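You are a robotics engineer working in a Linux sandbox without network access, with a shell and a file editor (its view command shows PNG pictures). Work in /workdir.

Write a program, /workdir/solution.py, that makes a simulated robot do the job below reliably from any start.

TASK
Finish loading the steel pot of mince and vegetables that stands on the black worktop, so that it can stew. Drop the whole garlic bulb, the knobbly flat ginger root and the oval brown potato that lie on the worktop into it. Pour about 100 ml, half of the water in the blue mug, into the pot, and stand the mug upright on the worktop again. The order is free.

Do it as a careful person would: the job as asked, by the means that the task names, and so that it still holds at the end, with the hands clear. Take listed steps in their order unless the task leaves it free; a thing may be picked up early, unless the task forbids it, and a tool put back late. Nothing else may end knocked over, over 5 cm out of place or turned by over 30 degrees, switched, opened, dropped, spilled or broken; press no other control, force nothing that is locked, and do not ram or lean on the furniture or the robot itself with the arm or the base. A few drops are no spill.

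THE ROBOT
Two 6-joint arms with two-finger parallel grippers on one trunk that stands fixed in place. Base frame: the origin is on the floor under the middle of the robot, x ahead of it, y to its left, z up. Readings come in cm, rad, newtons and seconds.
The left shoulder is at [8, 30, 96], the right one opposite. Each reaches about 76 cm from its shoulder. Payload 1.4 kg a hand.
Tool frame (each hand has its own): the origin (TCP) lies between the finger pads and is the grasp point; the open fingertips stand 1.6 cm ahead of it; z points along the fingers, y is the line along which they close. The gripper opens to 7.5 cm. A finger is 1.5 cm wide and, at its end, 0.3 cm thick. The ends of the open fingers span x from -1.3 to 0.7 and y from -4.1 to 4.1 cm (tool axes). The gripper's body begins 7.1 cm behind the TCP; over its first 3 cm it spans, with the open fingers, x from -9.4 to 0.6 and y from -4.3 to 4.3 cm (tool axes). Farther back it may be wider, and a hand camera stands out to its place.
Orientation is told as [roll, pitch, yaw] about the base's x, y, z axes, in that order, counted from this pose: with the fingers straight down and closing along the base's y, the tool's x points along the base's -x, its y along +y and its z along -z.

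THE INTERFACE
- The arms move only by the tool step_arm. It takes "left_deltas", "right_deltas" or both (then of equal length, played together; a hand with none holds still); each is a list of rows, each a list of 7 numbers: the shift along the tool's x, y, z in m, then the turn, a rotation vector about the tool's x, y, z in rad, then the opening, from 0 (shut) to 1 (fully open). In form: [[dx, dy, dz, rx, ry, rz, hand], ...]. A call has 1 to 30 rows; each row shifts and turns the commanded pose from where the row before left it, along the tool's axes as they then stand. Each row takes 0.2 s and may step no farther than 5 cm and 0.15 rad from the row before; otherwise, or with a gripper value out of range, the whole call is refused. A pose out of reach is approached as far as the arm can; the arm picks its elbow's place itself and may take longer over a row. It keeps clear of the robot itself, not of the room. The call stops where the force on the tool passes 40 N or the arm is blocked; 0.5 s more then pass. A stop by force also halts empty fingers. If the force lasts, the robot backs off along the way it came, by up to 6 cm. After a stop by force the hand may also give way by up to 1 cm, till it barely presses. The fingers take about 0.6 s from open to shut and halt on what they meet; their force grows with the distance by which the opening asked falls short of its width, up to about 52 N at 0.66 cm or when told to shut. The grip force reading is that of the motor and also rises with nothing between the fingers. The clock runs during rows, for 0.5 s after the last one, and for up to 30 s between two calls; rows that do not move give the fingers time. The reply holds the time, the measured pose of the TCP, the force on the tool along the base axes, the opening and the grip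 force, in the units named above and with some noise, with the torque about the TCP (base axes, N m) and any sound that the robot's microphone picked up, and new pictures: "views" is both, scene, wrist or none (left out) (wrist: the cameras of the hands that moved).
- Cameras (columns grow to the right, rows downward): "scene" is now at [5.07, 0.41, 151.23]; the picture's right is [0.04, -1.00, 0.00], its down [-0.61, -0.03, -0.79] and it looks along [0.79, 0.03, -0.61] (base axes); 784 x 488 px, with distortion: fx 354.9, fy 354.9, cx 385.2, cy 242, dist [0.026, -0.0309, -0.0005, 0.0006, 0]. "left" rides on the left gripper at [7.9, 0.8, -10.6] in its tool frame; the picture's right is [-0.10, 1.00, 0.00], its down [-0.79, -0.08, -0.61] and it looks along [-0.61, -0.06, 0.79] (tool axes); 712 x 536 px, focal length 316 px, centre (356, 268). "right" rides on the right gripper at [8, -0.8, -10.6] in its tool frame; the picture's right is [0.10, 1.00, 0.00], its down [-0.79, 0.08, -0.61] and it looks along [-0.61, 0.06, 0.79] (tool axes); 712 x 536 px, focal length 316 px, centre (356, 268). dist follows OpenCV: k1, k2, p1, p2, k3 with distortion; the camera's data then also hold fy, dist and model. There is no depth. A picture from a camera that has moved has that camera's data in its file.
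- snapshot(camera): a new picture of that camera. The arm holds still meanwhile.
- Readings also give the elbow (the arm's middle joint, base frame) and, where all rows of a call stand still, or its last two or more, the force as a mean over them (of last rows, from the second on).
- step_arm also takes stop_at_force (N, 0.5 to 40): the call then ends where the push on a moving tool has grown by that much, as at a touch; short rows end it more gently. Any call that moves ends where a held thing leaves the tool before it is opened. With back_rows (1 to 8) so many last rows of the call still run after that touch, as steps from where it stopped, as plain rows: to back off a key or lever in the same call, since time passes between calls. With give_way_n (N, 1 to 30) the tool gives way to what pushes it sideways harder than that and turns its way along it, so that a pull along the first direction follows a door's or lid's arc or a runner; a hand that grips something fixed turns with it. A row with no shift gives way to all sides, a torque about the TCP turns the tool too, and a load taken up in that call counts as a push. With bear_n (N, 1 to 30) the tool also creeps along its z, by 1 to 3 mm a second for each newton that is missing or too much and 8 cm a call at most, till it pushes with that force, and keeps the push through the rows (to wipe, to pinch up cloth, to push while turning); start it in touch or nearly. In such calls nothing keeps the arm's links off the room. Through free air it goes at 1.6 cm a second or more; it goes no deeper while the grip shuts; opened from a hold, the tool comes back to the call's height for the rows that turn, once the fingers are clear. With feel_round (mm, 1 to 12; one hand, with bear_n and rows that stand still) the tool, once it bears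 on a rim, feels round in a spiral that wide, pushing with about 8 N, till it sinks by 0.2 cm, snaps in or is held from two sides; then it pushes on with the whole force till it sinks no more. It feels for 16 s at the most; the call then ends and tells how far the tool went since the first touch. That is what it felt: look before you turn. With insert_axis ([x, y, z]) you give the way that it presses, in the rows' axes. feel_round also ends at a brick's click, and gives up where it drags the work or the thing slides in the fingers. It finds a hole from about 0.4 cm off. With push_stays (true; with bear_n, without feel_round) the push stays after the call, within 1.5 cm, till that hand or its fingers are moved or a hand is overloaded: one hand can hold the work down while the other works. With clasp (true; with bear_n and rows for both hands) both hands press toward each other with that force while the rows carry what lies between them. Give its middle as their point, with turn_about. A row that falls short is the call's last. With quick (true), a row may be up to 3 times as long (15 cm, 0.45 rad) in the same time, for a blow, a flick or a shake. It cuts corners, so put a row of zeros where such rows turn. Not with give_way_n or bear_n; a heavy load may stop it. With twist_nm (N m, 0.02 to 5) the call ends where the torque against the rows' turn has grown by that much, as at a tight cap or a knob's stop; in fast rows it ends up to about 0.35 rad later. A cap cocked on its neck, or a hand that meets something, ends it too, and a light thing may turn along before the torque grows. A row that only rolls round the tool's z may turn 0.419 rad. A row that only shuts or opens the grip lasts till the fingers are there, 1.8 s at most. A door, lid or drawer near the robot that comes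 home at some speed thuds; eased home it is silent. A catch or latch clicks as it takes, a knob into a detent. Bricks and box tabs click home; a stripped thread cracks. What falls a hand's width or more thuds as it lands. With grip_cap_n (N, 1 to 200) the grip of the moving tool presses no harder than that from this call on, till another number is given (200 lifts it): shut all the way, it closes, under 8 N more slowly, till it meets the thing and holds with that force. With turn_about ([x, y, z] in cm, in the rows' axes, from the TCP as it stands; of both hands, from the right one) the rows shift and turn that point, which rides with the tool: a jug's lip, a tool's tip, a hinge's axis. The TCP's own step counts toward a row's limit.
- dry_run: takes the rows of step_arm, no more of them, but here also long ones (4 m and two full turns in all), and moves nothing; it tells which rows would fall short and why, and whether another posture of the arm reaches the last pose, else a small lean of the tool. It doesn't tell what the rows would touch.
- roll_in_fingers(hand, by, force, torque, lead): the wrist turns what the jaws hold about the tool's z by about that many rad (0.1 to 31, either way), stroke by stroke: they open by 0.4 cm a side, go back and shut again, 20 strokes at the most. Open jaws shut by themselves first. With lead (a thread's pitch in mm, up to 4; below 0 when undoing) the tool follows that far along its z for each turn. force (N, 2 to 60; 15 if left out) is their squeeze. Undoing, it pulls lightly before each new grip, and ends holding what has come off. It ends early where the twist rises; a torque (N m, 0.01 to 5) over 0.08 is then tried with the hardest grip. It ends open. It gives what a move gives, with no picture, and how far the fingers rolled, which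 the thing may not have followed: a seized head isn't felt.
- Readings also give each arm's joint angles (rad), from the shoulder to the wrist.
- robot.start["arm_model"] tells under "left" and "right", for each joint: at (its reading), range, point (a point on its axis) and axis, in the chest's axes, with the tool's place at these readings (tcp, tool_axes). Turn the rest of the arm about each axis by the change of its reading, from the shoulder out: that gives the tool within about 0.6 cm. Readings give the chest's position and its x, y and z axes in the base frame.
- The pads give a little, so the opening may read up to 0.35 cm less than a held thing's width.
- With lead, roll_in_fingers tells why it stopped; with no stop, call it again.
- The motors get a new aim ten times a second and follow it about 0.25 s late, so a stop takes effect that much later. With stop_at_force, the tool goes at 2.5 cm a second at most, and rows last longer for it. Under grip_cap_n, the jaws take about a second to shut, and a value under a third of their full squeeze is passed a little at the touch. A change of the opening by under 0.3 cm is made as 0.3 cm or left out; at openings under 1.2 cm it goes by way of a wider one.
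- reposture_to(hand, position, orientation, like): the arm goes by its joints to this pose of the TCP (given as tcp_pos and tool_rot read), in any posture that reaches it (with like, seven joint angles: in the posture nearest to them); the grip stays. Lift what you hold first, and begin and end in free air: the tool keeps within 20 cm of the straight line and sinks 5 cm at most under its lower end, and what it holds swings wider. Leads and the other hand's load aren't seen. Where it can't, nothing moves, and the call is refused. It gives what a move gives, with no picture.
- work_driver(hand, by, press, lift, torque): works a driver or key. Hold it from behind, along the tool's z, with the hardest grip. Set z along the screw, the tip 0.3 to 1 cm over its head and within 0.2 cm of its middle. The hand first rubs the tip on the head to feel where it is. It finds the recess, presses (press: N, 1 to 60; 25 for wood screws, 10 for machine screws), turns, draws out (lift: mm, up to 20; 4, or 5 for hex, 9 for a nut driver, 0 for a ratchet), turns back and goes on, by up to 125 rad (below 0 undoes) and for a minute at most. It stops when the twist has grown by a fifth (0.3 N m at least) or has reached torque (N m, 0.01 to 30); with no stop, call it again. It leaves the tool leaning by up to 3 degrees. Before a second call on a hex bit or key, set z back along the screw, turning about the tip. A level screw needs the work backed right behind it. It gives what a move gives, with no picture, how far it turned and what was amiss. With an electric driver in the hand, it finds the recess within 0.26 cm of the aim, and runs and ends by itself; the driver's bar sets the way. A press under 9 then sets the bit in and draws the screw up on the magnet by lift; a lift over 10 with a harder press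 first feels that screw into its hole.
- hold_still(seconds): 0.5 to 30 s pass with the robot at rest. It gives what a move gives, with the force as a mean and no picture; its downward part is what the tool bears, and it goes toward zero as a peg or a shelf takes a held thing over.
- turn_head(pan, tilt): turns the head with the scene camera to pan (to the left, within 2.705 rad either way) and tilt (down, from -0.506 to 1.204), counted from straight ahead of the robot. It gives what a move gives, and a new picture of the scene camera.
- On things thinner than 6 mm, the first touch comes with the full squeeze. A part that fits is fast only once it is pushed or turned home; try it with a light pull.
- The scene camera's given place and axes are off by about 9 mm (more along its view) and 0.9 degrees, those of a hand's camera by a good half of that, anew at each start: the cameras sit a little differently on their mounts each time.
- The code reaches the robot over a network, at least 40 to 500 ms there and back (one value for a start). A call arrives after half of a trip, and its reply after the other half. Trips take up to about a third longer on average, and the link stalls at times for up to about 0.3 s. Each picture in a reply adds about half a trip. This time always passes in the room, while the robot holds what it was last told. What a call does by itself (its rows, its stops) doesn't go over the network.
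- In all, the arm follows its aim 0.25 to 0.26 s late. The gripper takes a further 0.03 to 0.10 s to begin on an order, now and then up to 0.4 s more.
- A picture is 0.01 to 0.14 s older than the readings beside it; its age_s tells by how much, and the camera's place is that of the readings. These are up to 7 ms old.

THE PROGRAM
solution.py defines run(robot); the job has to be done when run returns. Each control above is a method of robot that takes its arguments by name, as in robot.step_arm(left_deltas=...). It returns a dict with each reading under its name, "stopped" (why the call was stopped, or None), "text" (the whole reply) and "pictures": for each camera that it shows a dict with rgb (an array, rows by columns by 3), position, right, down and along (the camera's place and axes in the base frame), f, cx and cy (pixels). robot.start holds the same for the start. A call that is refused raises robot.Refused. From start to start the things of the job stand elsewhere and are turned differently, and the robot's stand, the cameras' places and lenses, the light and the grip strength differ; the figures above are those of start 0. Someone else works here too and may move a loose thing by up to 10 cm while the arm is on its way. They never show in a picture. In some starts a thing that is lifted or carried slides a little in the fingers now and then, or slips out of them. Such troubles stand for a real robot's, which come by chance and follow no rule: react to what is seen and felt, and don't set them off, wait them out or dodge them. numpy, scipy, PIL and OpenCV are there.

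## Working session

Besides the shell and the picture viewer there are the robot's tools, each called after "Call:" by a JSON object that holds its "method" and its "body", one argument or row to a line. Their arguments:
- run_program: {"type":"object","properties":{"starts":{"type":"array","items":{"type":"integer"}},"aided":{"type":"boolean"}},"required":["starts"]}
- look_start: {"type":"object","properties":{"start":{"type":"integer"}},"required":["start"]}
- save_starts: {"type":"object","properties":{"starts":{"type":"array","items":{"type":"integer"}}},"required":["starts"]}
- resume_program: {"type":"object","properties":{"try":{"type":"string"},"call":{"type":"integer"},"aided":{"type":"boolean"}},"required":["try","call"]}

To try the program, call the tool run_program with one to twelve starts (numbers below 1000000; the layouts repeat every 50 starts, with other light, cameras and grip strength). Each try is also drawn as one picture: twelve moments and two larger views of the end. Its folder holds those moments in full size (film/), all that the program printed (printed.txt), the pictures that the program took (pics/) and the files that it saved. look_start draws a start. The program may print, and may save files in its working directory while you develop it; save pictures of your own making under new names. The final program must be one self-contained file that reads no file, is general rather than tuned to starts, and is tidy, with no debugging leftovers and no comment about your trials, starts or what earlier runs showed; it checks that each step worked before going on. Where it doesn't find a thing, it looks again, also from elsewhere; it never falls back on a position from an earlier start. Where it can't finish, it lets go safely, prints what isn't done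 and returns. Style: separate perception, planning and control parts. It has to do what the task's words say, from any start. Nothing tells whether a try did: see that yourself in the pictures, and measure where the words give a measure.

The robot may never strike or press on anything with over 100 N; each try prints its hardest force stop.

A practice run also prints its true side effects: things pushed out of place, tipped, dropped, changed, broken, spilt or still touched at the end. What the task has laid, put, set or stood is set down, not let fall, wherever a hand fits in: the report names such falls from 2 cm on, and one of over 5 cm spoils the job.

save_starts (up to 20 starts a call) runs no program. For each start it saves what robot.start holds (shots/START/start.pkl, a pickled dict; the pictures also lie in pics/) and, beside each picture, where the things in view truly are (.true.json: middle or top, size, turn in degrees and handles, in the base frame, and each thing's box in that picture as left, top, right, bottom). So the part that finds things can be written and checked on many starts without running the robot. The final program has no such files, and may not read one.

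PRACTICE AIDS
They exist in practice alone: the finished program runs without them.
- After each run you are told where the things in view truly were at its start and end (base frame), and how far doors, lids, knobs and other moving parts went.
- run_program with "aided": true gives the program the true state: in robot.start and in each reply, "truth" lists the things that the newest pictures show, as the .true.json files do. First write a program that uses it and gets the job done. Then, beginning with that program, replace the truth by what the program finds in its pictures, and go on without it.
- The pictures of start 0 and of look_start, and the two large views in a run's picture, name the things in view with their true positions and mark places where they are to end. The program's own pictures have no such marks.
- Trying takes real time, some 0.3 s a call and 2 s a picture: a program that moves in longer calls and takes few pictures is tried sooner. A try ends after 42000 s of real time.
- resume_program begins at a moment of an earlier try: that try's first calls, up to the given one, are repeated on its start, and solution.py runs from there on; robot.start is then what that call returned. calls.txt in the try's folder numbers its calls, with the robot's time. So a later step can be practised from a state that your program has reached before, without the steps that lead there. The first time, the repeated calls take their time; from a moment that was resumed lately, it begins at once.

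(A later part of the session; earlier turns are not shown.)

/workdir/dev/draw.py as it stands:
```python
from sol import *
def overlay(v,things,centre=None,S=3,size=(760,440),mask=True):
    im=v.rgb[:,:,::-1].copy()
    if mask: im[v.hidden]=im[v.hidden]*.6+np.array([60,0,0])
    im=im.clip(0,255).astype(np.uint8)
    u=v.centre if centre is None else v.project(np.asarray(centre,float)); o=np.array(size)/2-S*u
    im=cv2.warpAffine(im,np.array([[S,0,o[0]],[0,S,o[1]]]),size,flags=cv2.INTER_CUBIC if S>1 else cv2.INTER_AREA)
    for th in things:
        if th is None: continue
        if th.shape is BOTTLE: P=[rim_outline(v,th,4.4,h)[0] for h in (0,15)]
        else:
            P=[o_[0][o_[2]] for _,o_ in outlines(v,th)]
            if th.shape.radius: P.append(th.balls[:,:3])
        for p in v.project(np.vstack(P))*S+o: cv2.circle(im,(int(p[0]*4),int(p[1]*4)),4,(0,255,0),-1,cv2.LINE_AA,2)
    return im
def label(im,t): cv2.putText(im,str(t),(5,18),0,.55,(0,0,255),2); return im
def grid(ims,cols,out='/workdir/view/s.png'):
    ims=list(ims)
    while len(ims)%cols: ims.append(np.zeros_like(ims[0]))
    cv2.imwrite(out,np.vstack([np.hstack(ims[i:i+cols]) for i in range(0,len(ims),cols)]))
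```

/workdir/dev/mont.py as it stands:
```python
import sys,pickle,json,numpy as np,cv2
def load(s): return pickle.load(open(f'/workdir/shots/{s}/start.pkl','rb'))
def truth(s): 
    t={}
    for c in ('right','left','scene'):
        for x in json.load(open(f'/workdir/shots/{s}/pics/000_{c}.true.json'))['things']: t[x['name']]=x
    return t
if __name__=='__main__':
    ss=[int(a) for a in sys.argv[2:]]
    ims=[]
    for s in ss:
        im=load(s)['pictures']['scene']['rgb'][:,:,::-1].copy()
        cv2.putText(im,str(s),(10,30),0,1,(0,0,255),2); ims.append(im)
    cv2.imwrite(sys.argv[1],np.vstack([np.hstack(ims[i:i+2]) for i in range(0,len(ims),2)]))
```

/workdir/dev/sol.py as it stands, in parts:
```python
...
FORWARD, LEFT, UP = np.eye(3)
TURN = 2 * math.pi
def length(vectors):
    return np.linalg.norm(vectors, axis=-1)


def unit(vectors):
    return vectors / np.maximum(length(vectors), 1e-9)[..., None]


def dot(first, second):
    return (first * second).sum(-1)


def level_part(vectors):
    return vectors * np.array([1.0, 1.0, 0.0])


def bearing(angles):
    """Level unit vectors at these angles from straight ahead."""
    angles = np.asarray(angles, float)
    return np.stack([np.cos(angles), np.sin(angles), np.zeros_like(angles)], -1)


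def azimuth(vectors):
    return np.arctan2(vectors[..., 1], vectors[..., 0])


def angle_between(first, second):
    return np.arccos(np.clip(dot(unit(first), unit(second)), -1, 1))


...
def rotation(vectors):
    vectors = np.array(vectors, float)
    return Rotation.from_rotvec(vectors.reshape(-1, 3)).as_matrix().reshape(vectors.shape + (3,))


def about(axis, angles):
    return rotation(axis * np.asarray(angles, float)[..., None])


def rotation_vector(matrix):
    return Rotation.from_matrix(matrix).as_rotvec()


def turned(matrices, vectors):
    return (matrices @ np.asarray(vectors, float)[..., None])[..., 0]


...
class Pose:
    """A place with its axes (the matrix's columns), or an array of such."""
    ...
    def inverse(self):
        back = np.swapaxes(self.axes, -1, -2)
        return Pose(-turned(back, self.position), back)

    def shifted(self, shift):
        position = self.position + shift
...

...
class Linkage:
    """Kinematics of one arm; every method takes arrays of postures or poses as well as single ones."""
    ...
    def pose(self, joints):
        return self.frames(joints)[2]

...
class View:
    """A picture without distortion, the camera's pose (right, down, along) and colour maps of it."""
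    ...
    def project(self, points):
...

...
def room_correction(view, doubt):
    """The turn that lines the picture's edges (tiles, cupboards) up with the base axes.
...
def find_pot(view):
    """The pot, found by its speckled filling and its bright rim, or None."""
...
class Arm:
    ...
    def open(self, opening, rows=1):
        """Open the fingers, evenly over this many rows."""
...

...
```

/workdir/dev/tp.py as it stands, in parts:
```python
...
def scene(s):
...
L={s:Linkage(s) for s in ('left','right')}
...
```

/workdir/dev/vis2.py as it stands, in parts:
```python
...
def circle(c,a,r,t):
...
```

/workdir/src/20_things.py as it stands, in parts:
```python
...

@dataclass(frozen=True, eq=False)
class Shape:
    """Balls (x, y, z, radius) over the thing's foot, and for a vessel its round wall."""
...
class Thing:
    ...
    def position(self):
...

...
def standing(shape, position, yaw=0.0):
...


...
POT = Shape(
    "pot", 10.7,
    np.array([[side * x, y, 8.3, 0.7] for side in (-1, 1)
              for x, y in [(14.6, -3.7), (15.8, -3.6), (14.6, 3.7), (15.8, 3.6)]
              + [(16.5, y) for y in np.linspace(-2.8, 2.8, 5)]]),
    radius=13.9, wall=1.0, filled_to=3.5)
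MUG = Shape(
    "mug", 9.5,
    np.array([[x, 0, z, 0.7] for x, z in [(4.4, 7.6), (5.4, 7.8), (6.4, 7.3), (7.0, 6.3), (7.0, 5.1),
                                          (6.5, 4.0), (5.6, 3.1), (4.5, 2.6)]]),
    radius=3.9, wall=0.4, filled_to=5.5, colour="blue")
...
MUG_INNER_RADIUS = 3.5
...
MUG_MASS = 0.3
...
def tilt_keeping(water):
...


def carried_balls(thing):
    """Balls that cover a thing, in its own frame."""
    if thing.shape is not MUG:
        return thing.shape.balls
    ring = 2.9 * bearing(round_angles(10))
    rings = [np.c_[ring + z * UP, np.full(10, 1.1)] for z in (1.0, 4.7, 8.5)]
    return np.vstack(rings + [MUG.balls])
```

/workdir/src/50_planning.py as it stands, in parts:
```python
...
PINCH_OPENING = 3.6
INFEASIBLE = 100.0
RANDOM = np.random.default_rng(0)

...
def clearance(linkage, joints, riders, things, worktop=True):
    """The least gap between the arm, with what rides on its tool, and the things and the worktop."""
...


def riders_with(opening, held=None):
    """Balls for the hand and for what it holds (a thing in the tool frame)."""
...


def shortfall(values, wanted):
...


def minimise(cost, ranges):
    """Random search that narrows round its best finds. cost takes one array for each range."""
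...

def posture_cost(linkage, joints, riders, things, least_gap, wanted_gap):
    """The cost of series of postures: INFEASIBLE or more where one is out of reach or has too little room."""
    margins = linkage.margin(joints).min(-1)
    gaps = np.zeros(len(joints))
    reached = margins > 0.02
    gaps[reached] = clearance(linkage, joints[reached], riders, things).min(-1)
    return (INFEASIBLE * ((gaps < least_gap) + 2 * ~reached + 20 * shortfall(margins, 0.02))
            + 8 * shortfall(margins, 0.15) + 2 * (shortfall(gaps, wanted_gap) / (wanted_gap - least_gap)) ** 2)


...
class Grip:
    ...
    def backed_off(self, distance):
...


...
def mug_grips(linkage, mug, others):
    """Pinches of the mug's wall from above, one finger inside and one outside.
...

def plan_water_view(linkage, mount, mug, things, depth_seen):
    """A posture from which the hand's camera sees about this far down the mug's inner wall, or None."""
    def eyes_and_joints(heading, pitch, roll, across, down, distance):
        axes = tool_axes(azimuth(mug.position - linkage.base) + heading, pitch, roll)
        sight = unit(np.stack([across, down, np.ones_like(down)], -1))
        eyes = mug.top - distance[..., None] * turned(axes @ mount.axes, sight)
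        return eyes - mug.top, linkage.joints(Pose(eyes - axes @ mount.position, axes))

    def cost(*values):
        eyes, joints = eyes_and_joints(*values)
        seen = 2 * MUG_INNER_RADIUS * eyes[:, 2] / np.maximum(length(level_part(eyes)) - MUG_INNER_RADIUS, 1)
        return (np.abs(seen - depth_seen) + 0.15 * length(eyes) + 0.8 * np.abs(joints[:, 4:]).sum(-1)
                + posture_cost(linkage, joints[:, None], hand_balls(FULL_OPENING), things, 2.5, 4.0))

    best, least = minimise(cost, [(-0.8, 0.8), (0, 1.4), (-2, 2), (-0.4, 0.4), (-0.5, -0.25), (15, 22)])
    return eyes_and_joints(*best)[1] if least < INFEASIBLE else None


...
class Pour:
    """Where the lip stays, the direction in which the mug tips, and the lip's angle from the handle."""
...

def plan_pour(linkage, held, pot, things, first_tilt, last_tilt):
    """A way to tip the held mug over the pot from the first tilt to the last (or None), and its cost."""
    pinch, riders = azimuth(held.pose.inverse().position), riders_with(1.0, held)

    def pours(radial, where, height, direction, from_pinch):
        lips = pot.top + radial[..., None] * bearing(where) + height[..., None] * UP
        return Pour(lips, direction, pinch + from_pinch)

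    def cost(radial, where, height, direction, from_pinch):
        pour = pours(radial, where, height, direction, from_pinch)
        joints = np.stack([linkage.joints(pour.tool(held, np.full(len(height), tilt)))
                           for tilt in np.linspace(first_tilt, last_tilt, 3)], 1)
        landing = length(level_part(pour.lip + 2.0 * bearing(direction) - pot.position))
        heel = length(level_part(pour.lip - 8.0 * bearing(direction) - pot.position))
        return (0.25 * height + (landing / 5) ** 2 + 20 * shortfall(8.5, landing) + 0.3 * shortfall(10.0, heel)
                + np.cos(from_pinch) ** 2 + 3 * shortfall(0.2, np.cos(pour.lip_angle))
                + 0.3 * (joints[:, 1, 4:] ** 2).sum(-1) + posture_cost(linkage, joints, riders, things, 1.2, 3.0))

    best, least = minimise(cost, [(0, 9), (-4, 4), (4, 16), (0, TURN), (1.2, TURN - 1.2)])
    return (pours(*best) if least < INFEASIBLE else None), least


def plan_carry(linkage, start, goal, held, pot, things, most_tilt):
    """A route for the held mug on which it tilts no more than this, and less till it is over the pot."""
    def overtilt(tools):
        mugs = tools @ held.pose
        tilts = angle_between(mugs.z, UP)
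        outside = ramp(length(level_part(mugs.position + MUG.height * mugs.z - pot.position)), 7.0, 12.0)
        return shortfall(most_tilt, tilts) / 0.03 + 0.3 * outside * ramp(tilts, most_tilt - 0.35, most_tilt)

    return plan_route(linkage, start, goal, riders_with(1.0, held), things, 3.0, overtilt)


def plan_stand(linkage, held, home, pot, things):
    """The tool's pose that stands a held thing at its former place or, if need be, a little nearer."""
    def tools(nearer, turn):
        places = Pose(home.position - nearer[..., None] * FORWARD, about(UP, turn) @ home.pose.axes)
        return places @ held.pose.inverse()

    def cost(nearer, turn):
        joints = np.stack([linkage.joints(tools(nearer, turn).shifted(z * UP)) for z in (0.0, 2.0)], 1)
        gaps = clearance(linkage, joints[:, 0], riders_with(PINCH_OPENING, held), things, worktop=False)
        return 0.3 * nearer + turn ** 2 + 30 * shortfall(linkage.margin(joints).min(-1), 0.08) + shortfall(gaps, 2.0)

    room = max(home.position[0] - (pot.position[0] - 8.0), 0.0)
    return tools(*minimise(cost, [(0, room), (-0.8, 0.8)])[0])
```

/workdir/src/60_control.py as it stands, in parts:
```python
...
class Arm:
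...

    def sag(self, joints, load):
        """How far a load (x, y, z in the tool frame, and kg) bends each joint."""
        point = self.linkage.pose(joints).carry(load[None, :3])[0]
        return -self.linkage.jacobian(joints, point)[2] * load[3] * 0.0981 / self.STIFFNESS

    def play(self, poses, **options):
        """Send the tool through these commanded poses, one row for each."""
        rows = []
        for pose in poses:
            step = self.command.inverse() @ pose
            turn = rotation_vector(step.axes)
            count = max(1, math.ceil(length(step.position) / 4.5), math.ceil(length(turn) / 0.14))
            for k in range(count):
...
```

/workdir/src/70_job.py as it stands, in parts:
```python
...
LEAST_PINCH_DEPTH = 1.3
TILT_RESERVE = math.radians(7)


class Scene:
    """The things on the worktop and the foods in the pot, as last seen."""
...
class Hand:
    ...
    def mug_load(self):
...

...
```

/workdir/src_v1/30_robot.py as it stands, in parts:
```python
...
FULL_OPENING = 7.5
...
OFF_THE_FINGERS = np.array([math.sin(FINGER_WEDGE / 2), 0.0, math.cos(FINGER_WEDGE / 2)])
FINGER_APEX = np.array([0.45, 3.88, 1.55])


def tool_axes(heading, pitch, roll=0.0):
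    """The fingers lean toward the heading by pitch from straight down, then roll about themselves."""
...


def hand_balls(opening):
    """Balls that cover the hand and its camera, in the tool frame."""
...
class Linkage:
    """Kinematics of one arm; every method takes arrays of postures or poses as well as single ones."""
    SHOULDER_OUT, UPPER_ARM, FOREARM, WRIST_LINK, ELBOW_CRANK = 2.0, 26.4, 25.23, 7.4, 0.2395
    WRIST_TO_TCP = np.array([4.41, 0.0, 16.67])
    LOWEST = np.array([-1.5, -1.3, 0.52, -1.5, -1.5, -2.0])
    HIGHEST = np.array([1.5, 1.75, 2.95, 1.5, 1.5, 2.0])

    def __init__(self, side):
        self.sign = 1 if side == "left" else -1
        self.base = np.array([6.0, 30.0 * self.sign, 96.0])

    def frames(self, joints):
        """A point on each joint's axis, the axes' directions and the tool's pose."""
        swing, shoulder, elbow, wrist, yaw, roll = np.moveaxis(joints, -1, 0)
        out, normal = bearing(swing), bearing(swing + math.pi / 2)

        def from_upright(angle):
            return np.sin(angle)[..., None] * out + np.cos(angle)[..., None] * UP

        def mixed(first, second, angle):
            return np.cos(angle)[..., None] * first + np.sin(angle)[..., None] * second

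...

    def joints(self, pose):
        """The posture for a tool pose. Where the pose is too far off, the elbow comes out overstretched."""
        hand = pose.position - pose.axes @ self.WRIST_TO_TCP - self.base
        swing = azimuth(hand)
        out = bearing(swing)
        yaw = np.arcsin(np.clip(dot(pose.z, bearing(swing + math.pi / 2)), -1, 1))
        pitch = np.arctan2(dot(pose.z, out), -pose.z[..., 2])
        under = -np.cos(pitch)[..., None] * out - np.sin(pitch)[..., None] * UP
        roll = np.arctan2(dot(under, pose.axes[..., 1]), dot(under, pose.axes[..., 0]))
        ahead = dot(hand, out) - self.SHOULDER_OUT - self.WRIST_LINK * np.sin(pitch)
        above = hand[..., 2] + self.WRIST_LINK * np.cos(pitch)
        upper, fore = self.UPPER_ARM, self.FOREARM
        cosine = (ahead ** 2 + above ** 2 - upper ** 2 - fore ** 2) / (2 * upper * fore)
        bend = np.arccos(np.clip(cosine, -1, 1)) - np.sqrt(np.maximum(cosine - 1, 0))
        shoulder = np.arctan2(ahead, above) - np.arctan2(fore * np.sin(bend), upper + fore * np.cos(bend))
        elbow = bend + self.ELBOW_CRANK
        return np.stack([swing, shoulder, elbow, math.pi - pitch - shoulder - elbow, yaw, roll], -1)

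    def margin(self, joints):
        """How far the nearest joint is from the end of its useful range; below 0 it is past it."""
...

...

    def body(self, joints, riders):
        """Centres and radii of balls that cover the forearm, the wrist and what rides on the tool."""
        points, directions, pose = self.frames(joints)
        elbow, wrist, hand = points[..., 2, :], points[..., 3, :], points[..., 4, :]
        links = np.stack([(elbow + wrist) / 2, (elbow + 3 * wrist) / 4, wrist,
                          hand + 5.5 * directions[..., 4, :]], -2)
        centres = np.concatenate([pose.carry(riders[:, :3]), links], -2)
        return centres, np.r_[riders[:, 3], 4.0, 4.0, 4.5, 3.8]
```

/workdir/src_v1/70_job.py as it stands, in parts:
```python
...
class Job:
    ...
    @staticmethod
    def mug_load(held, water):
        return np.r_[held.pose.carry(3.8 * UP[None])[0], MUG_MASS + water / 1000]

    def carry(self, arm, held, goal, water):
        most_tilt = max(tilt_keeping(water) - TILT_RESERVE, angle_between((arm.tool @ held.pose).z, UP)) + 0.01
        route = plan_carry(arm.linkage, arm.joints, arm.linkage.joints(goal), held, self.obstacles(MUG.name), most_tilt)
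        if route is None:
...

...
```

```bash
cd /workdir; python3 - <<'E'
import pickle,glob,sys; sys.path.insert(0,'dev')
from sol import *
np.set_printoptions(suppress=True,precision=1,linewidth=200)
for f in sorted(glob.glob('runs/*/track.pkl')):
    T=pickle.load(open(f,'rb'))
    rows=[]
    for k,t in enumerate(T):
        if t['load'][3]==0: continue
        q=t['q0'] if t['stop'] else t['q']; L=Linkage(t['side']); p=L.pose(q); c=Pose(*t['cmd'])
        rows.append((t['stop'],t['i'],length(c.position-p.position),np.degrees(length(rotation_vector(c.axes@p.axes.T))),np.degrees(t['qc']-q),np.degrees(q),np.array(t['force']),t['n'],np.degrees(t['qc'])))
    print(f)
    for r in sorted(rows,key=lambda r:-r[2]-10*r[0])[:5]: print('  ',r[0],r[1],'%.1fcm %.1fdeg'%r[2:4],r[4],'q',r[5],'F',r[6],r[7])
E
```

```text
runs/007_start13/track.pkl
   False 74 7.6cm 11.9deg [-0.  -3.  -1.7 -7.2 -0.4  0.7] q [ 41.4  21.6  83.6 -12.5  -4.8 -13.1] F [ 4.1  4.3 -2.4] 2
   False 75 7.6cm 11.9deg [-0.1 -3.  -1.7 -7.2 -0.3  0.7] q [ 41.4  21.5  83.6 -12.4  -4.9 -13.1] F [ 3.2  4.  -4. ] 15
   False 76 7.6cm 11.9deg [-0.  -3.  -1.7 -7.1 -0.4  0.7] q [ 41.4  21.5  83.6 -12.5  -4.7 -13.1] F [ 3.4  3.  -3.1] 1
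   False 73 7.4cm 11.7deg [-0.1 -3.  -1.5 -7.3 -0.1  0.6] q [ 41.5  21.7  83.5 -12.2  -4.9 -13. ] F [ 4.7  4.2 -3.4] 2
   False 70 7.4cm 11.6deg [ 0.2 -3.1 -1.3 -7.3 -0.3  1.1] q [ 42.3  22.7  81.7  -9.7  -7.5 -12.3] F [ 5.2  3.6 -2. ] 39
runs/008_start0/track.pkl
   True 173 9.7cm 12.6deg [ 0.1 -5.  -2.7 -5.6  0.6  1.2] q [ 39.3  51.5  39.7  -0.6 -36.5  48.1] F [ 0.3  0.4 -1.8] 2
   True 123 6.5cm 10.1deg [ 0.1 -2.7 -0.9 -6.6 -0.3  0.1] q [32.5 47.9 37.3 12.5 -9.7 28.2] F [ 1.9  1.1 -3.6] 1
   False 171 8.6cm 11.9deg [-0.9 -3.  -3.6 -6.1 -2.8  2.6] q [ 39.8  55.9  37.1   5.2 -33.5  45.9] F [-4.9 -2.2 -6.6] 29
   False 159 8.5cm 12.6deg [-0.5 -4.2 -2.7 -5.7  1.3 -1.5] q [11.1 35.9 63.7 22.9  1.8  0.7] F [-5.6 -1.2 -9.6] 2
   False 160 8.4cm 12.5deg [-0.4 -4.2 -2.7 -5.6  1.1 -1.4] q [11.  35.7 63.5 22.4  2.   0.5] F [ 0.4  0.7 -6.6] 2
runs/008_start4/track.pkl
   True 121 7.6cm 11.2deg [-0.1 -3.9 -0.7 -7.   0.8 -1.6] q [ 37.3  30.7  76.8 -15.1  14.4 -47.6] F [ 0.8  0.7 -2.5] 2
   False 118 7.3cm 11.0deg [-0.1 -3.6 -0.8 -6.8  0.6 -1.1] q [ 38.2  32.4  71.5  -6.7  12.2 -43.6] F [ 5.2  5.4 -2. ] 30
   False 119 7.3cm 11.0deg [-0.1 -3.5 -0.9 -6.8  0.6 -1.1] q [ 38.2  32.4  71.5  -6.7  12.3 -43.6] F [ 6.3  4.9 -2.5] 1
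   False 120 6.7cm 10.3deg [-0.1 -3.1 -0.8 -6.7  0.7 -1.3] q [ 37.3  30.7  76.8 -15.1  14.4 -47.6] F [ 5.5  6.  -2.2] 20
   False 122 5.6cm 8.5deg [ 0.3 -1.8 -2.8 -3.9  0.4  0.2] q [ 40.9  44.6  39.3  28.    6.4 -32.5] F [-6.  -4.9 -7.1] 15
runs/008_start6/track.pkl
   False 159 8.0cm 12.0deg [-0.2 -2.6 -2.9 -6.6  0.1 -0.8] q [ 43.1  38.3  61.   -1.7  15.1 -38.6] F [ 5.4  5.5 -2.6] 24
   False 160 8.0cm 12.0deg [-0.2 -2.6 -2.9 -6.6  0.1 -0.8] q [ 43.1  38.3  61.   -1.7  15.1 -38.6] F [ 6.3  6.8 -2.4] 1
   False 161 7.5cm 11.4deg [-0.3 -2.8 -1.9 -6.9  0.1 -1. ] q [ 42.5  36.9  65.7  -9.4  15.7 -40.9] F [ 5.8  5.6 -3. ] 19
   False 162 7.4cm 11.1deg [-0.3 -2.9 -1.8 -6.6 -0.  -0.9] q [ 42.4  34.9  68.6 -12.1  15.7 -41.2] F [11.9 10.1 -0.5] 2
   False 164 7.3cm 11.0deg [-0.1 -2.7 -2.  -6.5 -0.3 -0.9] q [ 42.3  33.9  69.7 -12.6  15.8 -41.2] F [ 4.   5.3 -2.8] 15
```

```bash
cd /workdir; for r in 007_start13:70 008_start0:119 008_start0:165 008_start0:170 008_start4:119 008_start6:160; do d=${r%:*}; n=${r#*:}; echo $d $n; awk -F'[][|]' -v n=$n '$2<=n+1' runs/$d/dbg.txt | grep 'learn r' | tail -1 | cut -c1-200; done; grep -n '^\[12[0-3]|\|^\[17[1-3]|' runs/008_start0/dbg.txt | cut -c1-220; python3 - <<'E'
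import pickle
s,c=pickle.load(open('/workdir/runs/008_start0/calls.pkl','rb'))
for i in (120,121,122): print(c[i][0],c[i][2]['text'][:900],'\n')
E
```

```text
007_start13 70
[71|184s]   learn r rot [-0.1  0.1  0.3] sd [0.2 0.3 0.3] off [ 0.8  0.5  0.2 -0.3 -2.3  0.7] base [-0.42  0.51 -0.12]
008_start0 119
[119|310s]   learn r rot [-0.3  0.   0.4] sd [0.3 0.3 0.6] off [0.6 0.6 0.4 2.  1.1 0.2] base [-0.3  -0.29 -0.08]
008_start0 165
[165|420s]   learn r rot [-0.7  0.7  0.4] sd [0.3 0.3 0.5] off [0.5 0.7 0.6 2.2 1.5 0.8] base [-0.47 -0.17 -0.2 ]
008_start0 170
[170|435s]   learn r rot [-0.3  0.3  0.6] sd [0.3 0.6 0.5] off [0.7 0.7 0.7 2.3 1.7 1. ] base [-0.47 -0.15 -0.2 ]
008_start4 119
[119|295s]   learn r rot [-0.3  0.3 -0. ] sd [0.3 0.5 0.4] off [-0.6  1.6  0.2  1.3  0.3 -1.2] base [0.5  0.44 0.05]
008_start6 160
[160|381s]   learn r rot [-0.4  0.3  0.5] sd [0.3 0.4 0.3] off [-0.2  0.6  0.6  0.3 -1.4  3.8] base [-0.2  0.8 -0.2]
154:[121|320s]   go r [ 65.4   3.2 112.9] err [-0.02 -0.02  1.77] dq [ 0.1 -0.7 -0.6 -1.1 -0.2  0.3] lead [ 0.1 -1.3  0.5 -0.8 -0.1  0.4] w 1.23
155:[122|322s]   pot moved? False [ 0.   -0.35] 0.3
156:[123|324s] STOPPED stopped in row 1 (right hand): the arm was blocked; the commanded pose is now the measured one
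157:[123|324s] MISHAP the right arm was stopped: stopped in row 1 (right hand): the arm was blocked; the commanded pose is now the measured one
212:[171|443s]   go r [ 64.5   5.1 107.4] err [ 0.91  1.25 -7.16] dq [ 0.   6.8 -3.8  6.7  1.2 -1.6] lead [-0.9  5.7 -5.7  5.7 -1.2  0.1] w 0.83
213:[171|443s] tipped to 62.4 is 58.0 lip [-2.48 -2.88 17.4 ] dir 152.1 lip angle -116.3 q [ 40.5  56.6  37.7   7.5 -31.7  46.9]
214:[172|444s]   go r [ 64.4   3.2 112.6] err [ 0.77 -0.68 -1.99] dq [-0.5  2.3 -1.1  0.9 -1.8  0.5] lead [-1.   1.  -3.1  1.1 -2.1  1.1] w 0.83
215:[173|446s] STOPPED stopped in row 2 (right hand): the arm was blocked; the commanded pose is now the measured one
216:[173|446s] MISHAP the right arm was stopped: stopped in row 2 (right hand): the arm was blocked; the commanded pose is now the measured one
step_arm clock: 320.2
left_tcp_pos: [26.56, 41.5, 110.64]
left_tool_rot: [-0.047, -0.567, 0.552]
left_force: [1.0, -0.5, 0.4]
left_mean force: [0.54, 0.19, 0.39]
left_wrist_torque: [-0.01, 0.0, -0.02]
left_width: 7.49
left_finger_force: 0.0
left_joint angles: [-0.539, -0.368, 0.0, 1.656, 1.286, 1.531, 0.01]
left_elbow: [-0.38, 26.1, 120.6]
right_tcp_pos: [66.19, 2.53, 114.75]
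right_tool_rot: [-1.307, -1.04, 1.738]
right_force: [9.1, 5.7, -0.6]
right_mean force: [5.0, 2.9, -1.68]
right_wrist_torque: [-0.15, 0.07, 0.02]
right_width: 1.23
right_finger_force: 51.7
right_joint angles: [0.565, 0.838, 0.0, 0.649, 0.218, 1.74, -0.492]
right_elbow: [24.21, -18.41, 113.7]
right joints allow a turn about the tool's z of: [2.443, -1.396]
chest position: [-0.01, 0.01, 96.01]
chest axes: [[1.0, 0.0, -0.0001], [0.0, 1.0, 0.0], [0.0001, 0.0, 1.0]]
head pan, tilt: [-0.051, 0.85] 

turn_head clock: 321.5
left_tcp_pos: [26.56, 41.5, 110.64]
left_tool_rot: [-0.047, -0.567, 0.552]
left_force: [0.8, 0.6, 0.5]
left_wrist_torque: [0.0, -0.03, -0.01]
left_width: 7.49
left_finger_force: 0.1
left_joint angles: [-0.541, -0.368, 0.0, 1.656, 1.286, 1.531, 0.01]
left_elbow: [-0.38, 26.1, 120.6]
right_tcp_pos: [66.2, 2.53, 114.71]
right_tool_rot: [-1.305, -1.04, 1.737]
right_force: [5.1, 3.0, -1.1]
right_wrist_torque: [-0.06, 0.03, 0.01]
right_width: 1.23
right_finger_force: 52.1
right_joint angles: [0.567, 0.838, 0.0, 0.649, 0.218, 1.74, -0.492]
right_elbow: [24.21, -18.41, 113.7]
chest position: [-0.01, 0.01, 96.01]
chest axes: [[1.0, 0.0, -0.0001], [0.0, 1.0, 0.0], [0.0001, 0.0, 1.0]]
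head pan, tilt: [-0.051, 0.85] 

step_arm clock: 323.8
left_tcp_pos: [26.57, 41.49, 110.64]
left_tool_rot: [-0.047, -0.567, 0.552]
left_force: [0.4, -0.2, 0.0]
left_mean force: [0.56, 0.24, 0.48]
left_wrist_torque: [-0.02, -0.02, 0.02]
left_width: 7.49
left_finger_force: 0.1
left_joint angles: [-0.539, -0.368, 0.0, 1.656, 1.286, 1.531, 0.009]
left_elbow: [-0.38, 26.1, 120.6]
right_tcp_pos: [65.75, 2.29, 110.22]
right_tool_rot: [-1.073, -0.976, 1.543]
right_force: [1.9, 1.1, -3.6]
right_mean force: [4.38, 2.74, -2.01]
right_wrist_torque: [-0.09, -0.06, -0.14]
right_width: 1.25
right_finger_force: 51.9
right_joint angles: [0.565, 0.86, 0.0, 0.663, 0.321, 1.737, -0.489]
right_elbow: [24.62, -18.21, 113.19]
right joints allow a turn about the tool's z of: [2.443, -1.571]
chest position: [-0.01, 0.01, 96.01]
chest axes: [[1.0, 0.0, -0.0002], [0.0, 1.0, -0.0001], [0.0002, 0.0001, 1.0]]
head pan, tilt: [-0.051, 0.85]
stops so far: 1
st 
```

```bash
cd /workdir; python3 - <<'E'
import sys; sys.path.insert(0,'dev')
from mont import truth,load
from sol import *
from draw import *
ims=[]
for s in (0,7,14,18,3,9):
    t=truth(s); w=t.get('black worktop'); p=np.array(t['steel pot']['centre'])
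    print(s,np.array(w['top'])-p,w['size'],t['steel pot']['yaw'])
    if s in (0,7,14,18):
        v=View(load(s)['pictures']['scene']); c,cov=room_correction(v,.016); v.camera=Pose(v.eye,rotation(c)@v.camera.axes)
        pot=find_pot(v); c=pot.position+[-8,-14,0]
        im=overlay(v,[pot],c,3,(760,400)); o=np.array((760,400))/2-3*v.project(c)
        for dx,col in ((-10,(0,255,255)),(-15,(0,0,255)),(-20,(255,0,0))):
            for y in np.arange(-45,16,3):
                u=v.project(pot.position+[dx,y,0])*3+o; cv2.circle(im,(int(u[0]),int(u[1])),2,col,-1)
        ims.append(label(im,s))
grid(ims,2)
E
awk -F'[][|]' '$2>=100 && $2<=120' runs/008_start0/dbg.txt | grep 'learn r rot' | cut -c1-140;awk -F'[][|]' '$2>=100 && $2<=120' runs/008_start4/dbg.txt | grep 'learn r rot' | cut -c1-140
```

```text
0 [ 20.1 -61.   -5.3] [156.0, 67.0] -90.0
7 [ 18.  -59.4  -5.3] [156.0, 67.0] -90.0
14 [ 18.  -58.1  -5.3] [156.0, 67.0] -90.0
18 [ 18.  -57.1  -5.3] [156.0, 67.0] -90.0
3 [ 18.  -57.2  -5.3] [156.0, 67.0] -90.0
9 [ 18.  -59.5  -5.3] [156.0, 67.0] -90.0
[101|274s]   learn r rot [-0.3  0.9  0.3] sd [0.3 0.3 0.5] off [ 0.5  0.6  0.6  1.9  1.2 -0.1] base [ 0.07 -0.25  0.01]
[103|282s]   learn r rot [0.1 0.2 0. ] sd [0.3 0.3 0.6] off [ 0.5  0.8  0.5  2.1  1.3 -0.1] base [-0.17 -0.37 -0.16]
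[106|287s]   learn r rot [-0.1 -0.6 -0.1] sd [0.3 0.3 0.5] off [ 0.5  0.6  0.3  2.   1.2 -0. ] base [-0.22 -0.27 -0.07]
[113|298s]   learn r rot [-0.1 -0.   0.1] sd [0.3 0.3 0.6] off [0.6 0.6 0.3 2.  1.2 0. ] base [-0.3  -0.29 -0.08]
[119|310s]   learn r rot [-0.3  0.   0.4] sd [0.3 0.3 0.6] off [0.6 0.6 0.4 2.  1.1 0.2] base [-0.3  -0.29 -0.08]
[101|248s]   learn r rot [0.1 0.1 0.5] sd [0.2 0.3 0.5] off [ 0.1  0.6  0.3  1.1  0.4 -2.1] base [0.69 0.31 0.06]
[103|255s]   learn r rot [-0.3 -0.2 -0.3] sd [0.3 0.3 0.4] off [ 0.   1.3 -0.1  0.8  0.2 -2. ] base [ 0.46  0.2  -0.14]
[106|259s]   learn r rot [-0.2 -0.  -0. ] sd [0.3 0.3 0.5] off [ 0.   1.3 -0.1  0.8  0.1 -1.9] base [ 0.55  0.18 -0.08]
[109|265s]   learn r rot [0.1 0.3 0.1] sd [0.3 0.3 0.7] off [ 0.   1.3 -0.1  1.   0.1 -2. ] base [0.54 0.18 0.05]
[112|271s]   learn r rot [0.2 0.  0.1] sd [0.3 0.4 0.8] off [ 0.   1.3 -0.1  1.   0.2 -2. ] base [0.54 0.17 0.05]
[116|284s]   learn r rot [-1.2 -0.  -0.4] sd [0.3 0.3 0.4] off [-0.6  1.5  0.1  1.2  0.3 -1.3] base [0.5  0.42 0.05]
[119|295s]   learn r rot [-0.3  0.3 -0. ] sd [0.3 0.5 0.4] off [-0.6  1.6  0.2  1.3  0.3 -1.2] base [0.5  0.44 0.05]
```

View /workdir/view/s.png

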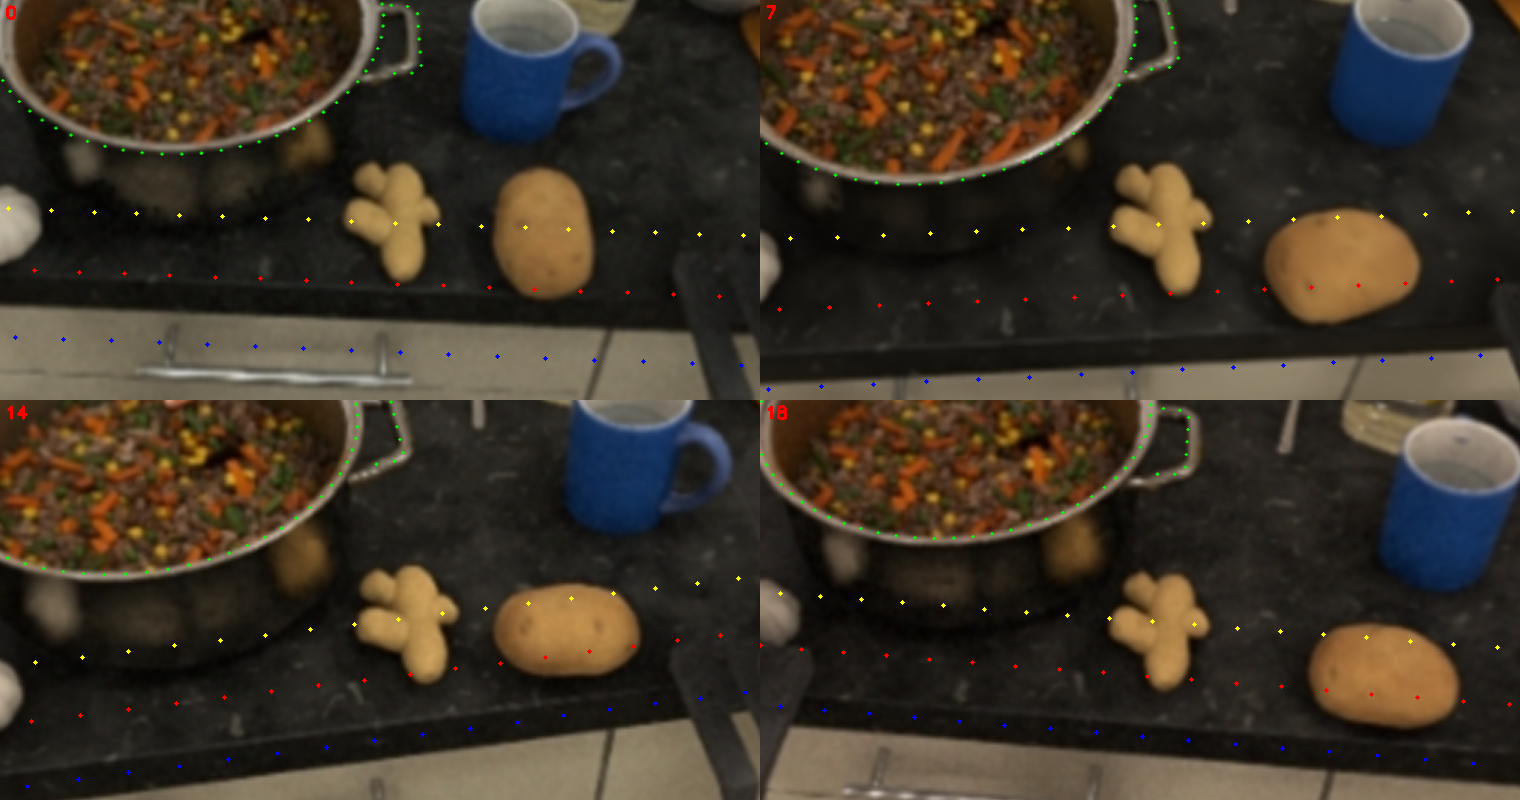

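```bash
cd /workdir; cp -r src src_v2; python3 - <<'E'
import re
def sub(path,old,new,count=1):
    s=open(path).read(); assert old in s,(path,old[:60]); open(path,'w').write(s.replace(old,new,count))
R='src/30_robot.py'; PL='src/50_planning.py'; C='src/60_control.py'; J='src/70_job.py'; PE='src/40_perception.py'
sub(R,'''FINGER_APEX = np.array([0.45, 3.88, 1.55])
''','''FINGER_APEX = np.array([0.45, 3.88, 1.55])
NO_LOAD = np.zeros(4)
''')
sub(R,'''    """Kinematics of one arm; every method takes arrays of postures or poses as well as single ones."""''',
'''    """Kinematics and statics of one arm, for single postures or poses as well as arrays of them."""''')
sub(R,'''    HIGHEST = np.array([1.5, 1.75, 2.95, 1.5, 1.5, 2.0])

    def __init__(self, side):
        self.sign = 1 if side == "left" else -1
        self.base = np.array([6.0, 30.0 * self.sign, 96.0])
''','''    HIGHEST = np.array([1.5, 1.75, 2.95, 1.5, 1.5, 2.0])
    STIFFNESS = np.array([80.0, 71.0, 67.0, 10.4, 6.7, 8.1])

    def __init__(self, side):
        self.sign = 1 if side == "left" else -1
        self.base = np.array([6.0, 30.0 * self.sign, 96.0])
        self.offsets = np.zeros(6)      # the true joint angles less those that are read
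        self.most_lag = 0.125           # a joint that lags its command by much more counts as blocked
''')
sub(R,'''    def joints(self, pose):
        """The posture for a tool pose. Where the pose is too far off, the elbow comes out overstretched."""''',
'''    def joints(self, pose, within_reach=False):
        """The posture for a tool pose. For one too far off it is overstretched, or else falls short."""''')
sub(R,'''        shoulder = np.arctan2(ahead, above)''','''        if within_reach:
            bend = np.maximum(bend, self.LOWEST[2] - self.ELBOW_CRANK + 0.05)
        shoulder = np.arctan2(ahead, above)''')
sub(R,'''    def body(self, joints, riders):''','''    def sag(self, joints, load):
        """How far a load (x, y, z in the tool frame, and kg) bends each of the soft joints."""
        points, directions, pose = self.frames(joints)
        levers = np.cross(directions, pose.carry(load[None, :3]) - points)[..., 2]
        return -levers * load[3] * 0.0981 / self.STIFFNESS

    def lag(self, joints, load):
        """The most by which a joint that bears the load stays behind its command."""
        sag = self.sag(joints, load)
        return (np.abs(sag) + np.maximum(np.sign(sag) * self.offsets, 0)).max(-1)

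    def body(self, joints, riders):''')
sub('src/20_things.py','''def carried_balls(thing):''','''def mug_load(held, water):
    """The centre of mass of a held mug, and its mass."""
    return np.r_[held.pose.carry(3.8 * UP[None])[0], MUG_MASS + water / 1000]


def carried_balls(thing):''')

# ---- planning
sub(PL,'''def posture_cost(linkage, joints, riders, things, least_gap, wanted_gap):''','''def strain_cost(linkage, joints, load):
    """The cost of holding a load in these postures: for a stretched elbow and for joints that lag."""
    spare = linkage.most_lag - linkage.lag(joints, load)
    return INFEASIBLE * (spare < 0) + 3 * (shortfall(spare, 0.04) / 0.04) ** 2 + 16 * shortfall(joints[..., 2], 0.95) ** 2


def posture_cost(linkage, joints, riders, things, least_gap, wanted_gap):''')
s=open(PL).read()
a=s.index('def plan_water_view'); b=s.index('@dataclass(frozen=True, eq=False)\nclass Pour')
s=s[:a]+'''def plan_view(linkage, mount, target, things, misfit):
    """A posture with the target in the hand camera's view, or None; misfit rates the eye's offset from it."""
    def eyes_and_joints(heading, pitch, roll, across, down, distance):
        axes = tool_axes(azimuth(target - linkage.base) + heading, pitch, roll)
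        sight = unit(np.stack([across, down, np.ones_like(down)], -1))
        eyes = -distance[..., None] * turned(axes @ mount.axes, sight)
        return eyes, linkage.joints(Pose(target + eyes - axes @ mount.position, axes))

    def cost(*values):
        eyes, joints = eyes_and_joints(*values)
        return (misfit(eyes) + 0.15 * length(eyes) + 0.8 * np.abs(joints[:, 4:]).sum(-1)
                + posture_cost(linkage, joints[:, None], hand_balls(FULL_OPENING), things, 2.5, 4.0))

    best, least = minimise(cost, [(-0.8, 0.8), (0, 1.4), (-2, 2), (-0.4, 0.4), (-0.5, -0.25), (15, 26)])
    return eyes_and_joints(*best)[1] if least < INFEASIBLE else None


def plan_water_view(linkage, mount, mug, things, depth_seen):
    """A view about this far down the mug's inner wall."""
    def misfit(eyes):
        seen = 2 * MUG_INNER_RADIUS * eyes[:, 2] / np.maximum(length(level_part(eyes)) - MUG_INNER_RADIUS, 1)
        return np.abs(seen - depth_seen)

    return plan_view(linkage, mount, mug.top, things, misfit)


def plan_pot_view(linkage, mount, pot, things):
    """A view of the part of the pot's filling that its near wall hides from the head."""
    inward = unit(level_part(pot.position))
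    target = pot.position - (POT.radius - 4.0) * inward + POT.filled_to * UP
    return plan_view(linkage, mount, target, things, lambda eyes: 15 * shortfall(unit(eyes) @ inward, -0.15))


'''+s[b:]
a=s.index('def plan_pour'); b=s.index('def plan_carry')
s=s[:a]+'''def pour_cost(linkage, pour, held, waters, things):
    """What it takes of the arm to tip the mug, which keeps the first of two amounts, down to the second."""
    first_tilt, last_tilt = tilt_keeping(waters[0]) - TILT_RESERVE, tilt_keeping(waters[1]) + SWING_RESERVE
    joints = np.stack([linkage.joints(pour.tool(held, np.full(len(pour.lip), tilt)))
                       for tilt in np.linspace(first_tilt, last_tilt, 3)], 1)
    strains = [strain_cost(linkage, joints[:, k], mug_load(held, water))
               for k, water in enumerate(np.linspace(*waters, 3))]
    return (np.max(strains, 0) + 0.3 * (joints[:, 1, 4:] ** 2).sum(-1)
            + posture_cost(linkage, joints, riders_with(1.0, held), things, 1.2, 3.0))


def plan_pour(linkage, held, waters, pot, things):
    """A way to tip the held mug over the pot (or None), and its cost."""
    pinch = azimuth(held.pose.inverse().position)

    def pours(radial, where, height, direction, from_pinch):
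        lips = pot.top + radial[..., None] * bearing(where) + height[..., None] * UP
        return Pour(lips, direction, pinch + from_pinch)

    def cost(radial, where, height, direction, from_pinch):
        pour = pours(radial, where, height, direction, from_pinch)
        landing = length(level_part(pour.lip + 2.0 * bearing(direction) - pot.position))
        heel = length(level_part(pour.lip - 8.0 * bearing(direction) - pot.position))
        return (0.25 * height + (landing / 6) ** 2 + 20 * shortfall(8.5, landing) + 0.2 * shortfall(10.0, heel)
                + 0.5 * np.cos(from_pinch) ** 2 + 3 * shortfall(0.2, np.cos(pour.lip_angle))
                + pour_cost(linkage, pour, held, waters, things))

    best, least = minimise(cost, [(0, 9), (-4, 4), (3, 14), (0, TURN), (1.2, TURN - 1.2)])
    return (pours(*best) if least < INFEASIBLE else None), least


'''+s[b:]
a=s.index('def plan_stand')
s=s[:a]+'''def plan_stand(linkage, held, load, home, front, things):
    """The tool's pose that stands a held thing at its home or, if need be, close by, and its cost.

    The worktop is known to reach as far forward as front.
    """
    def tools(x, y, turn):
        shifts = x[..., None] * FORWARD + y[..., None] * LEFT
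        return Pose(home.position + shifts, about(UP, turn) @ home.pose.axes) @ held.pose.inverse()

    def cost(x, y, turn):
        joints = np.stack([linkage.joints(tools(x, y, turn).shifted(z * UP)) for z in (0.0, 2.0)], 1)
        gaps = clearance(linkage, joints[:, 0], riders_with(PINCH_OPENING, held), things, worktop=False)
        return (0.5 * np.hypot(x, y) + turn ** 2 + 4 * shortfall(gaps, 2.0) + 0.5 * strain_cost(linkage, joints[:, 1], load)
                + 30 * shortfall(linkage.margin(joints).min(-1), 0.08))

    room = max(home.position[0] - front - MUG.radius, 0.0)
    best, least = minimise(cost, [(-min(room, 6.0), 0.5), (-6.0, 6.0), (-0.8, 0.8)])
    return tools(*best), least


def handover_place(linkage, mug, pot, front):
    """The mug as it would stand beside the pot near the worktop's edge, where both hands reach it."""
    ahead = front + MUG.radius - pot.position[0]
    beside = math.sqrt(max((POT.radius + MUG.radius + 3.0) ** 2 - ahead ** 2, 0.0))
    place = pot.position + ahead * FORWARD + math.copysign(beside, mug.position[1] - pot.position[1]) * LEFT
    turn = azimuth(place - linkage.base) - azimuth(mug.position - linkage.base)
    return standing(MUG, place, azimuth(mug.pose.axes[:, 0]) + turn)


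'''
s=s.replace('''INFEASIBLE = 100.0
''','''TILT_RESERVE = math.radians(7)
SWING_RESERVE = math.radians(4)
INFEASIBLE = 100.0
''',1)
open(PL,'w').write(s)
E
python3 dev/build.py; cat > dev/tq.py <<'E'
import sys,time; sys.path.insert(0,'/workdir/dev')
from tp import *
from multiprocessing import Pool
def rate(lk,o,waters=(206,106)):
    mug=o['mug']; oth=[t for n,t in o.items() if n!='mug']; kinds={}
    for g in mug_grips(lk,mug,oth):
        side=dot(g.pose.position-mug.position,g.pose.axes[:,1])>0
        kinds.setdefault((side,round(float(angle_between(g.pose.z,-UP))/.1)),g)
    ch=[]
    for g in list(kinds.values())[:12]:
        held=Thing(MUG,g.pose.inverse()@mug.pose); lift=strain_cost(lk,lk.joints(g.backed_off(2.3)),mug_load(held,waters[0]))
        p,c=plan_pour(lk,held,waters,o['pot'],oth); ch.append((g.cost+.5*lift+c,g,p,c,lift,held))
    return min(ch,key=lambda c:c[0]) if ch else None
def show(lk,o,r):
    if r is None: return 'no grip'
    tot,g,p,c,lift,held=r
    s=f'T{tot:5.1f} g{g.cost:.1f} p{np.degrees(angle_between(g.pose.z,-UP)):.0f} l{lift:.1f} '
    if p is None: return s
    q=lk.joints(p.tool(held,np.radians([39,66]))); d=p.lip-o['pot'].position
    return s+f'lip({d[0]:.0f},{d[1]:.0f},{d[2]-10.7:.0f}) dir{np.degrees(p.direction):.0f} fp{np.degrees(p.lip_angle-azimuth(held.pose.inverse().position))%360:.0f} el{np.degrees(q[:,2]).min():.0f} lag{np.degrees(lk.lag(q[0],mug_load(held,206))):.1f},{np.degrees(lk.lag(q[1],mug_load(held,106))):.1f}'
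def one(s):
    o=scene(s); front=min(o[n].position[0] for n in ('potato','ginger root','garlic bulb'))
    for n in ('potato','ginger root','garlic bulb'): o.pop(n)
    for lk in L.values(): lk.offsets[3]=np.radians(float(sys.argv[1]))
    t0=time.time(); r=rate(L['right'],o); line=f'{s:2d} D{length(o["pot"].position-[8,-30,92]):.0f} R '+show(L['right'],o,r); t0=time.time()-t0
    place=handover_place(L['right'],o['mug'],o['pot'],front); oth=[t for n,t in o.items() if n!='mug']
    g=mug_grips(L['right'],o['mug'],oth)[0]; held=Thing(MUG,g.pose.inverse()@o['mug'].pose)
    tool,c=plan_stand(L['right'],held,mug_load(held,206),place,front,oth); o['mug']=Thing(MUG,tool@held.pose)
    return line+f' || st{c:.1f} L '+show(L['left'],o,rate(L['left'],o))+f' {t0:.0f}s'
if __name__=='__main__':
    for l in Pool(8).map(one,range(20)): print(l)
E
nproc; OMP_NUM_THREADS=1 python3 dev/tq.py 0.5
```

```text
2
 0 D69 R T  5.5 g1.5 p55 l0.0 lip(-6,-1,3) dir139 fp197 el49 lag5.9,4.7 || st0.3 L T  3.6 g1.5 p55 l0.0 lip(-0,2,3) dir74 fp175 el54 lag5.3,4.1 4s
 1 D58 R T  2.4 g0.4 p35 l0.0 lip(-2,-0,3) dir147 fp208 el52 lag5.2,4.6 || st0.4 L T  4.0 g2.2 p55 l0.0 lip(1,1,3) dir67 fp160 el55 lag5.0,4.0 18s
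 2 D61 R T  3.2 g0.8 p45 l0.0 lip(-3,-1,3) dir143 fp195 el51 lag5.2,4.3 || st0.3 L T  2.9 g1.2 p50 l0.0 lip(1,1,3) dir66 fp146 el53 lag3.9,3.3 17s
 3 D53 R T  1.8 g0.2 p25 l0.0 lip(-2,0,3) dir160 fp220 el55 lag5.0,4.8 || st0.0 L T  3.4 g0.8 p45 l0.0 lip(1,2,8) dir174 fp244 el73 lag5.3,4.5 19s
 4 D62 R T  3.6 g0.6 p40 l0.0 lip(-2,-3,3) dir284 fp153 el48 lag5.6,4.9 || st0.0 L T  2.4 g0.6 p40 l0.0 lip(0,1,3) dir85 fp198 el71 lag5.0,4.2 17s
 5 D55 R T  1.9 g0.2 p25 l0.0 lip(-1,-2,3) dir269 fp140 el51 lag5.1,5.0 || st0.7 L T  3.2 g1.4 p50 l0.1 lip(-0,-1,3) dir248 fp202 el56 lag3.8,3.7 20s
 6 D67 R T  4.6 g0.6 p40 l0.0 lip(-6,-4,3) dir161 fp225 el50 lag5.8,4.9 || st1.3 L T  2.9 g1.1 p35 l0.0 lip(-1,-1,3) dir232 fp154 el76 lag5.0,4.4 13s
 7 D58 R T  2.5 g0.4 p35 l0.0 lip(-3,-1,3) dir149 fp210 el52 lag5.2,4.6 || st0.6 L T  3.2 g1.4 p50 l0.0 lip(-1,-1,3) dir234 fp191 el56 lag4.9,3.9 17s
 8 D60 R T  2.9 g0.6 p40 l0.0 lip(-2,-3,3) dir285 fp155 el54 lag5.4,4.7 || st0.0 L T  2.6 g0.6 p40 l0.3 lip(0,1,3) dir80 fp199 el66 lag4.9,4.0 16s
 9 D62 R T  3.1 g0.6 p40 l0.0 lip(-4,-1,3) dir146 fp208 el52 lag5.2,4.4 || st0.0 L T  2.6 g0.6 p40 l0.2 lip(-1,2,3) dir81 fp200 el74 lag4.8,4.0 16s
10 D58 R T  2.3 g0.3 p30 l0.0 lip(-2,-2,3) dir274 fp143 el53 lag5.2,4.9 || st0.9 L T  3.4 g1.6 p55 l0.0 lip(-1,-1,3) dir247 fp212 el56 lag4.2,3.1 19s
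11 D60 R T  2.9 g0.6 p40 l0.0 lip(-2,-3,3) dir285 fp158 el51 lag5.3,4.6 || st0.2 L T  2.8 g0.8 p45 l0.1 lip(0,1,3) dir75 fp171 el55 lag4.7,3.8 17s
12 D57 R T  2.3 g0.3 p30 l0.0 lip(-3,-1,3) dir155 fp217 el54 lag5.3,4.9 || st0.3 L T  3.3 g1.5 p55 l0.0 lip(1,1,3) dir60 fp161 el53 lag4.8,3.6 17s
13 D55 R T  1.9 g0.2 p25 l0.0 lip(-2,-1,3) dir165 fp219 el53 lag5.1,4.9 || st0.3 L T  2.5 g0.6 p40 l0.2 lip(0,1,3) dir76 fp198 el81 lag4.9,4.0 18s
14 D69 R T  6.0 g1.5 p55 l0.0 lip(-6,-2,5) dir138 fp206 el51 lag5.9,4.7 || st0.0 L T  4.5 g1.9 p55 l0.2 lip(-2,2,3) dir75 fp179 el53 lag5.4,4.3 7s
15 D60 R T  2.9 g0.7 p40 l0.0 lip(-2,-3,3) dir286 fp157 el53 lag5.2,4.5 || st0.1 L T  2.7 g0.8 p45 l0.1 lip(0,2,3) dir78 fp172 el57 lag4.8,4.0 15s
16 D62 R T  3.3 g0.6 p40 l0.0 lip(-4,-2,3) dir153 fp207 el50 lag5.5,4.8 || st0.5 L T  2.9 g0.6 p40 l0.2 lip(1,1,7) dir195 fp268 el68 lag5.2,4.4 17s
17 D61 R T  3.2 g0.6 p40 l0.0 lip(-4,-1,3) dir148 fp206 el52 lag5.3,4.5 || st0.0 L T  2.5 g0.6 p40 l0.1 lip(0,1,3) dir84 fp197 el68 lag5.0,4.2 16s
18 D74 R T  9.0 g1.5 p55 l0.0 lip(-5,-4,3) dir277 fp143 el41 lag6.8,5.6 || st0.1 L T  3.0 g0.8 p45 l0.0 lip(-2,2,3) dir89 fp192 el53 lag5.1,4.1 6s
19 D60 R T  3.0 g0.6 p40 l0.0 lip(-3,-1,3) dir148 fp204 el52 lag5.3,4.6 || st0.2 L T  3.7 g2.0 p55 l0.0 lip(1,1,3) dir64 fp143 el54 lag4.4,3.2 12s
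```

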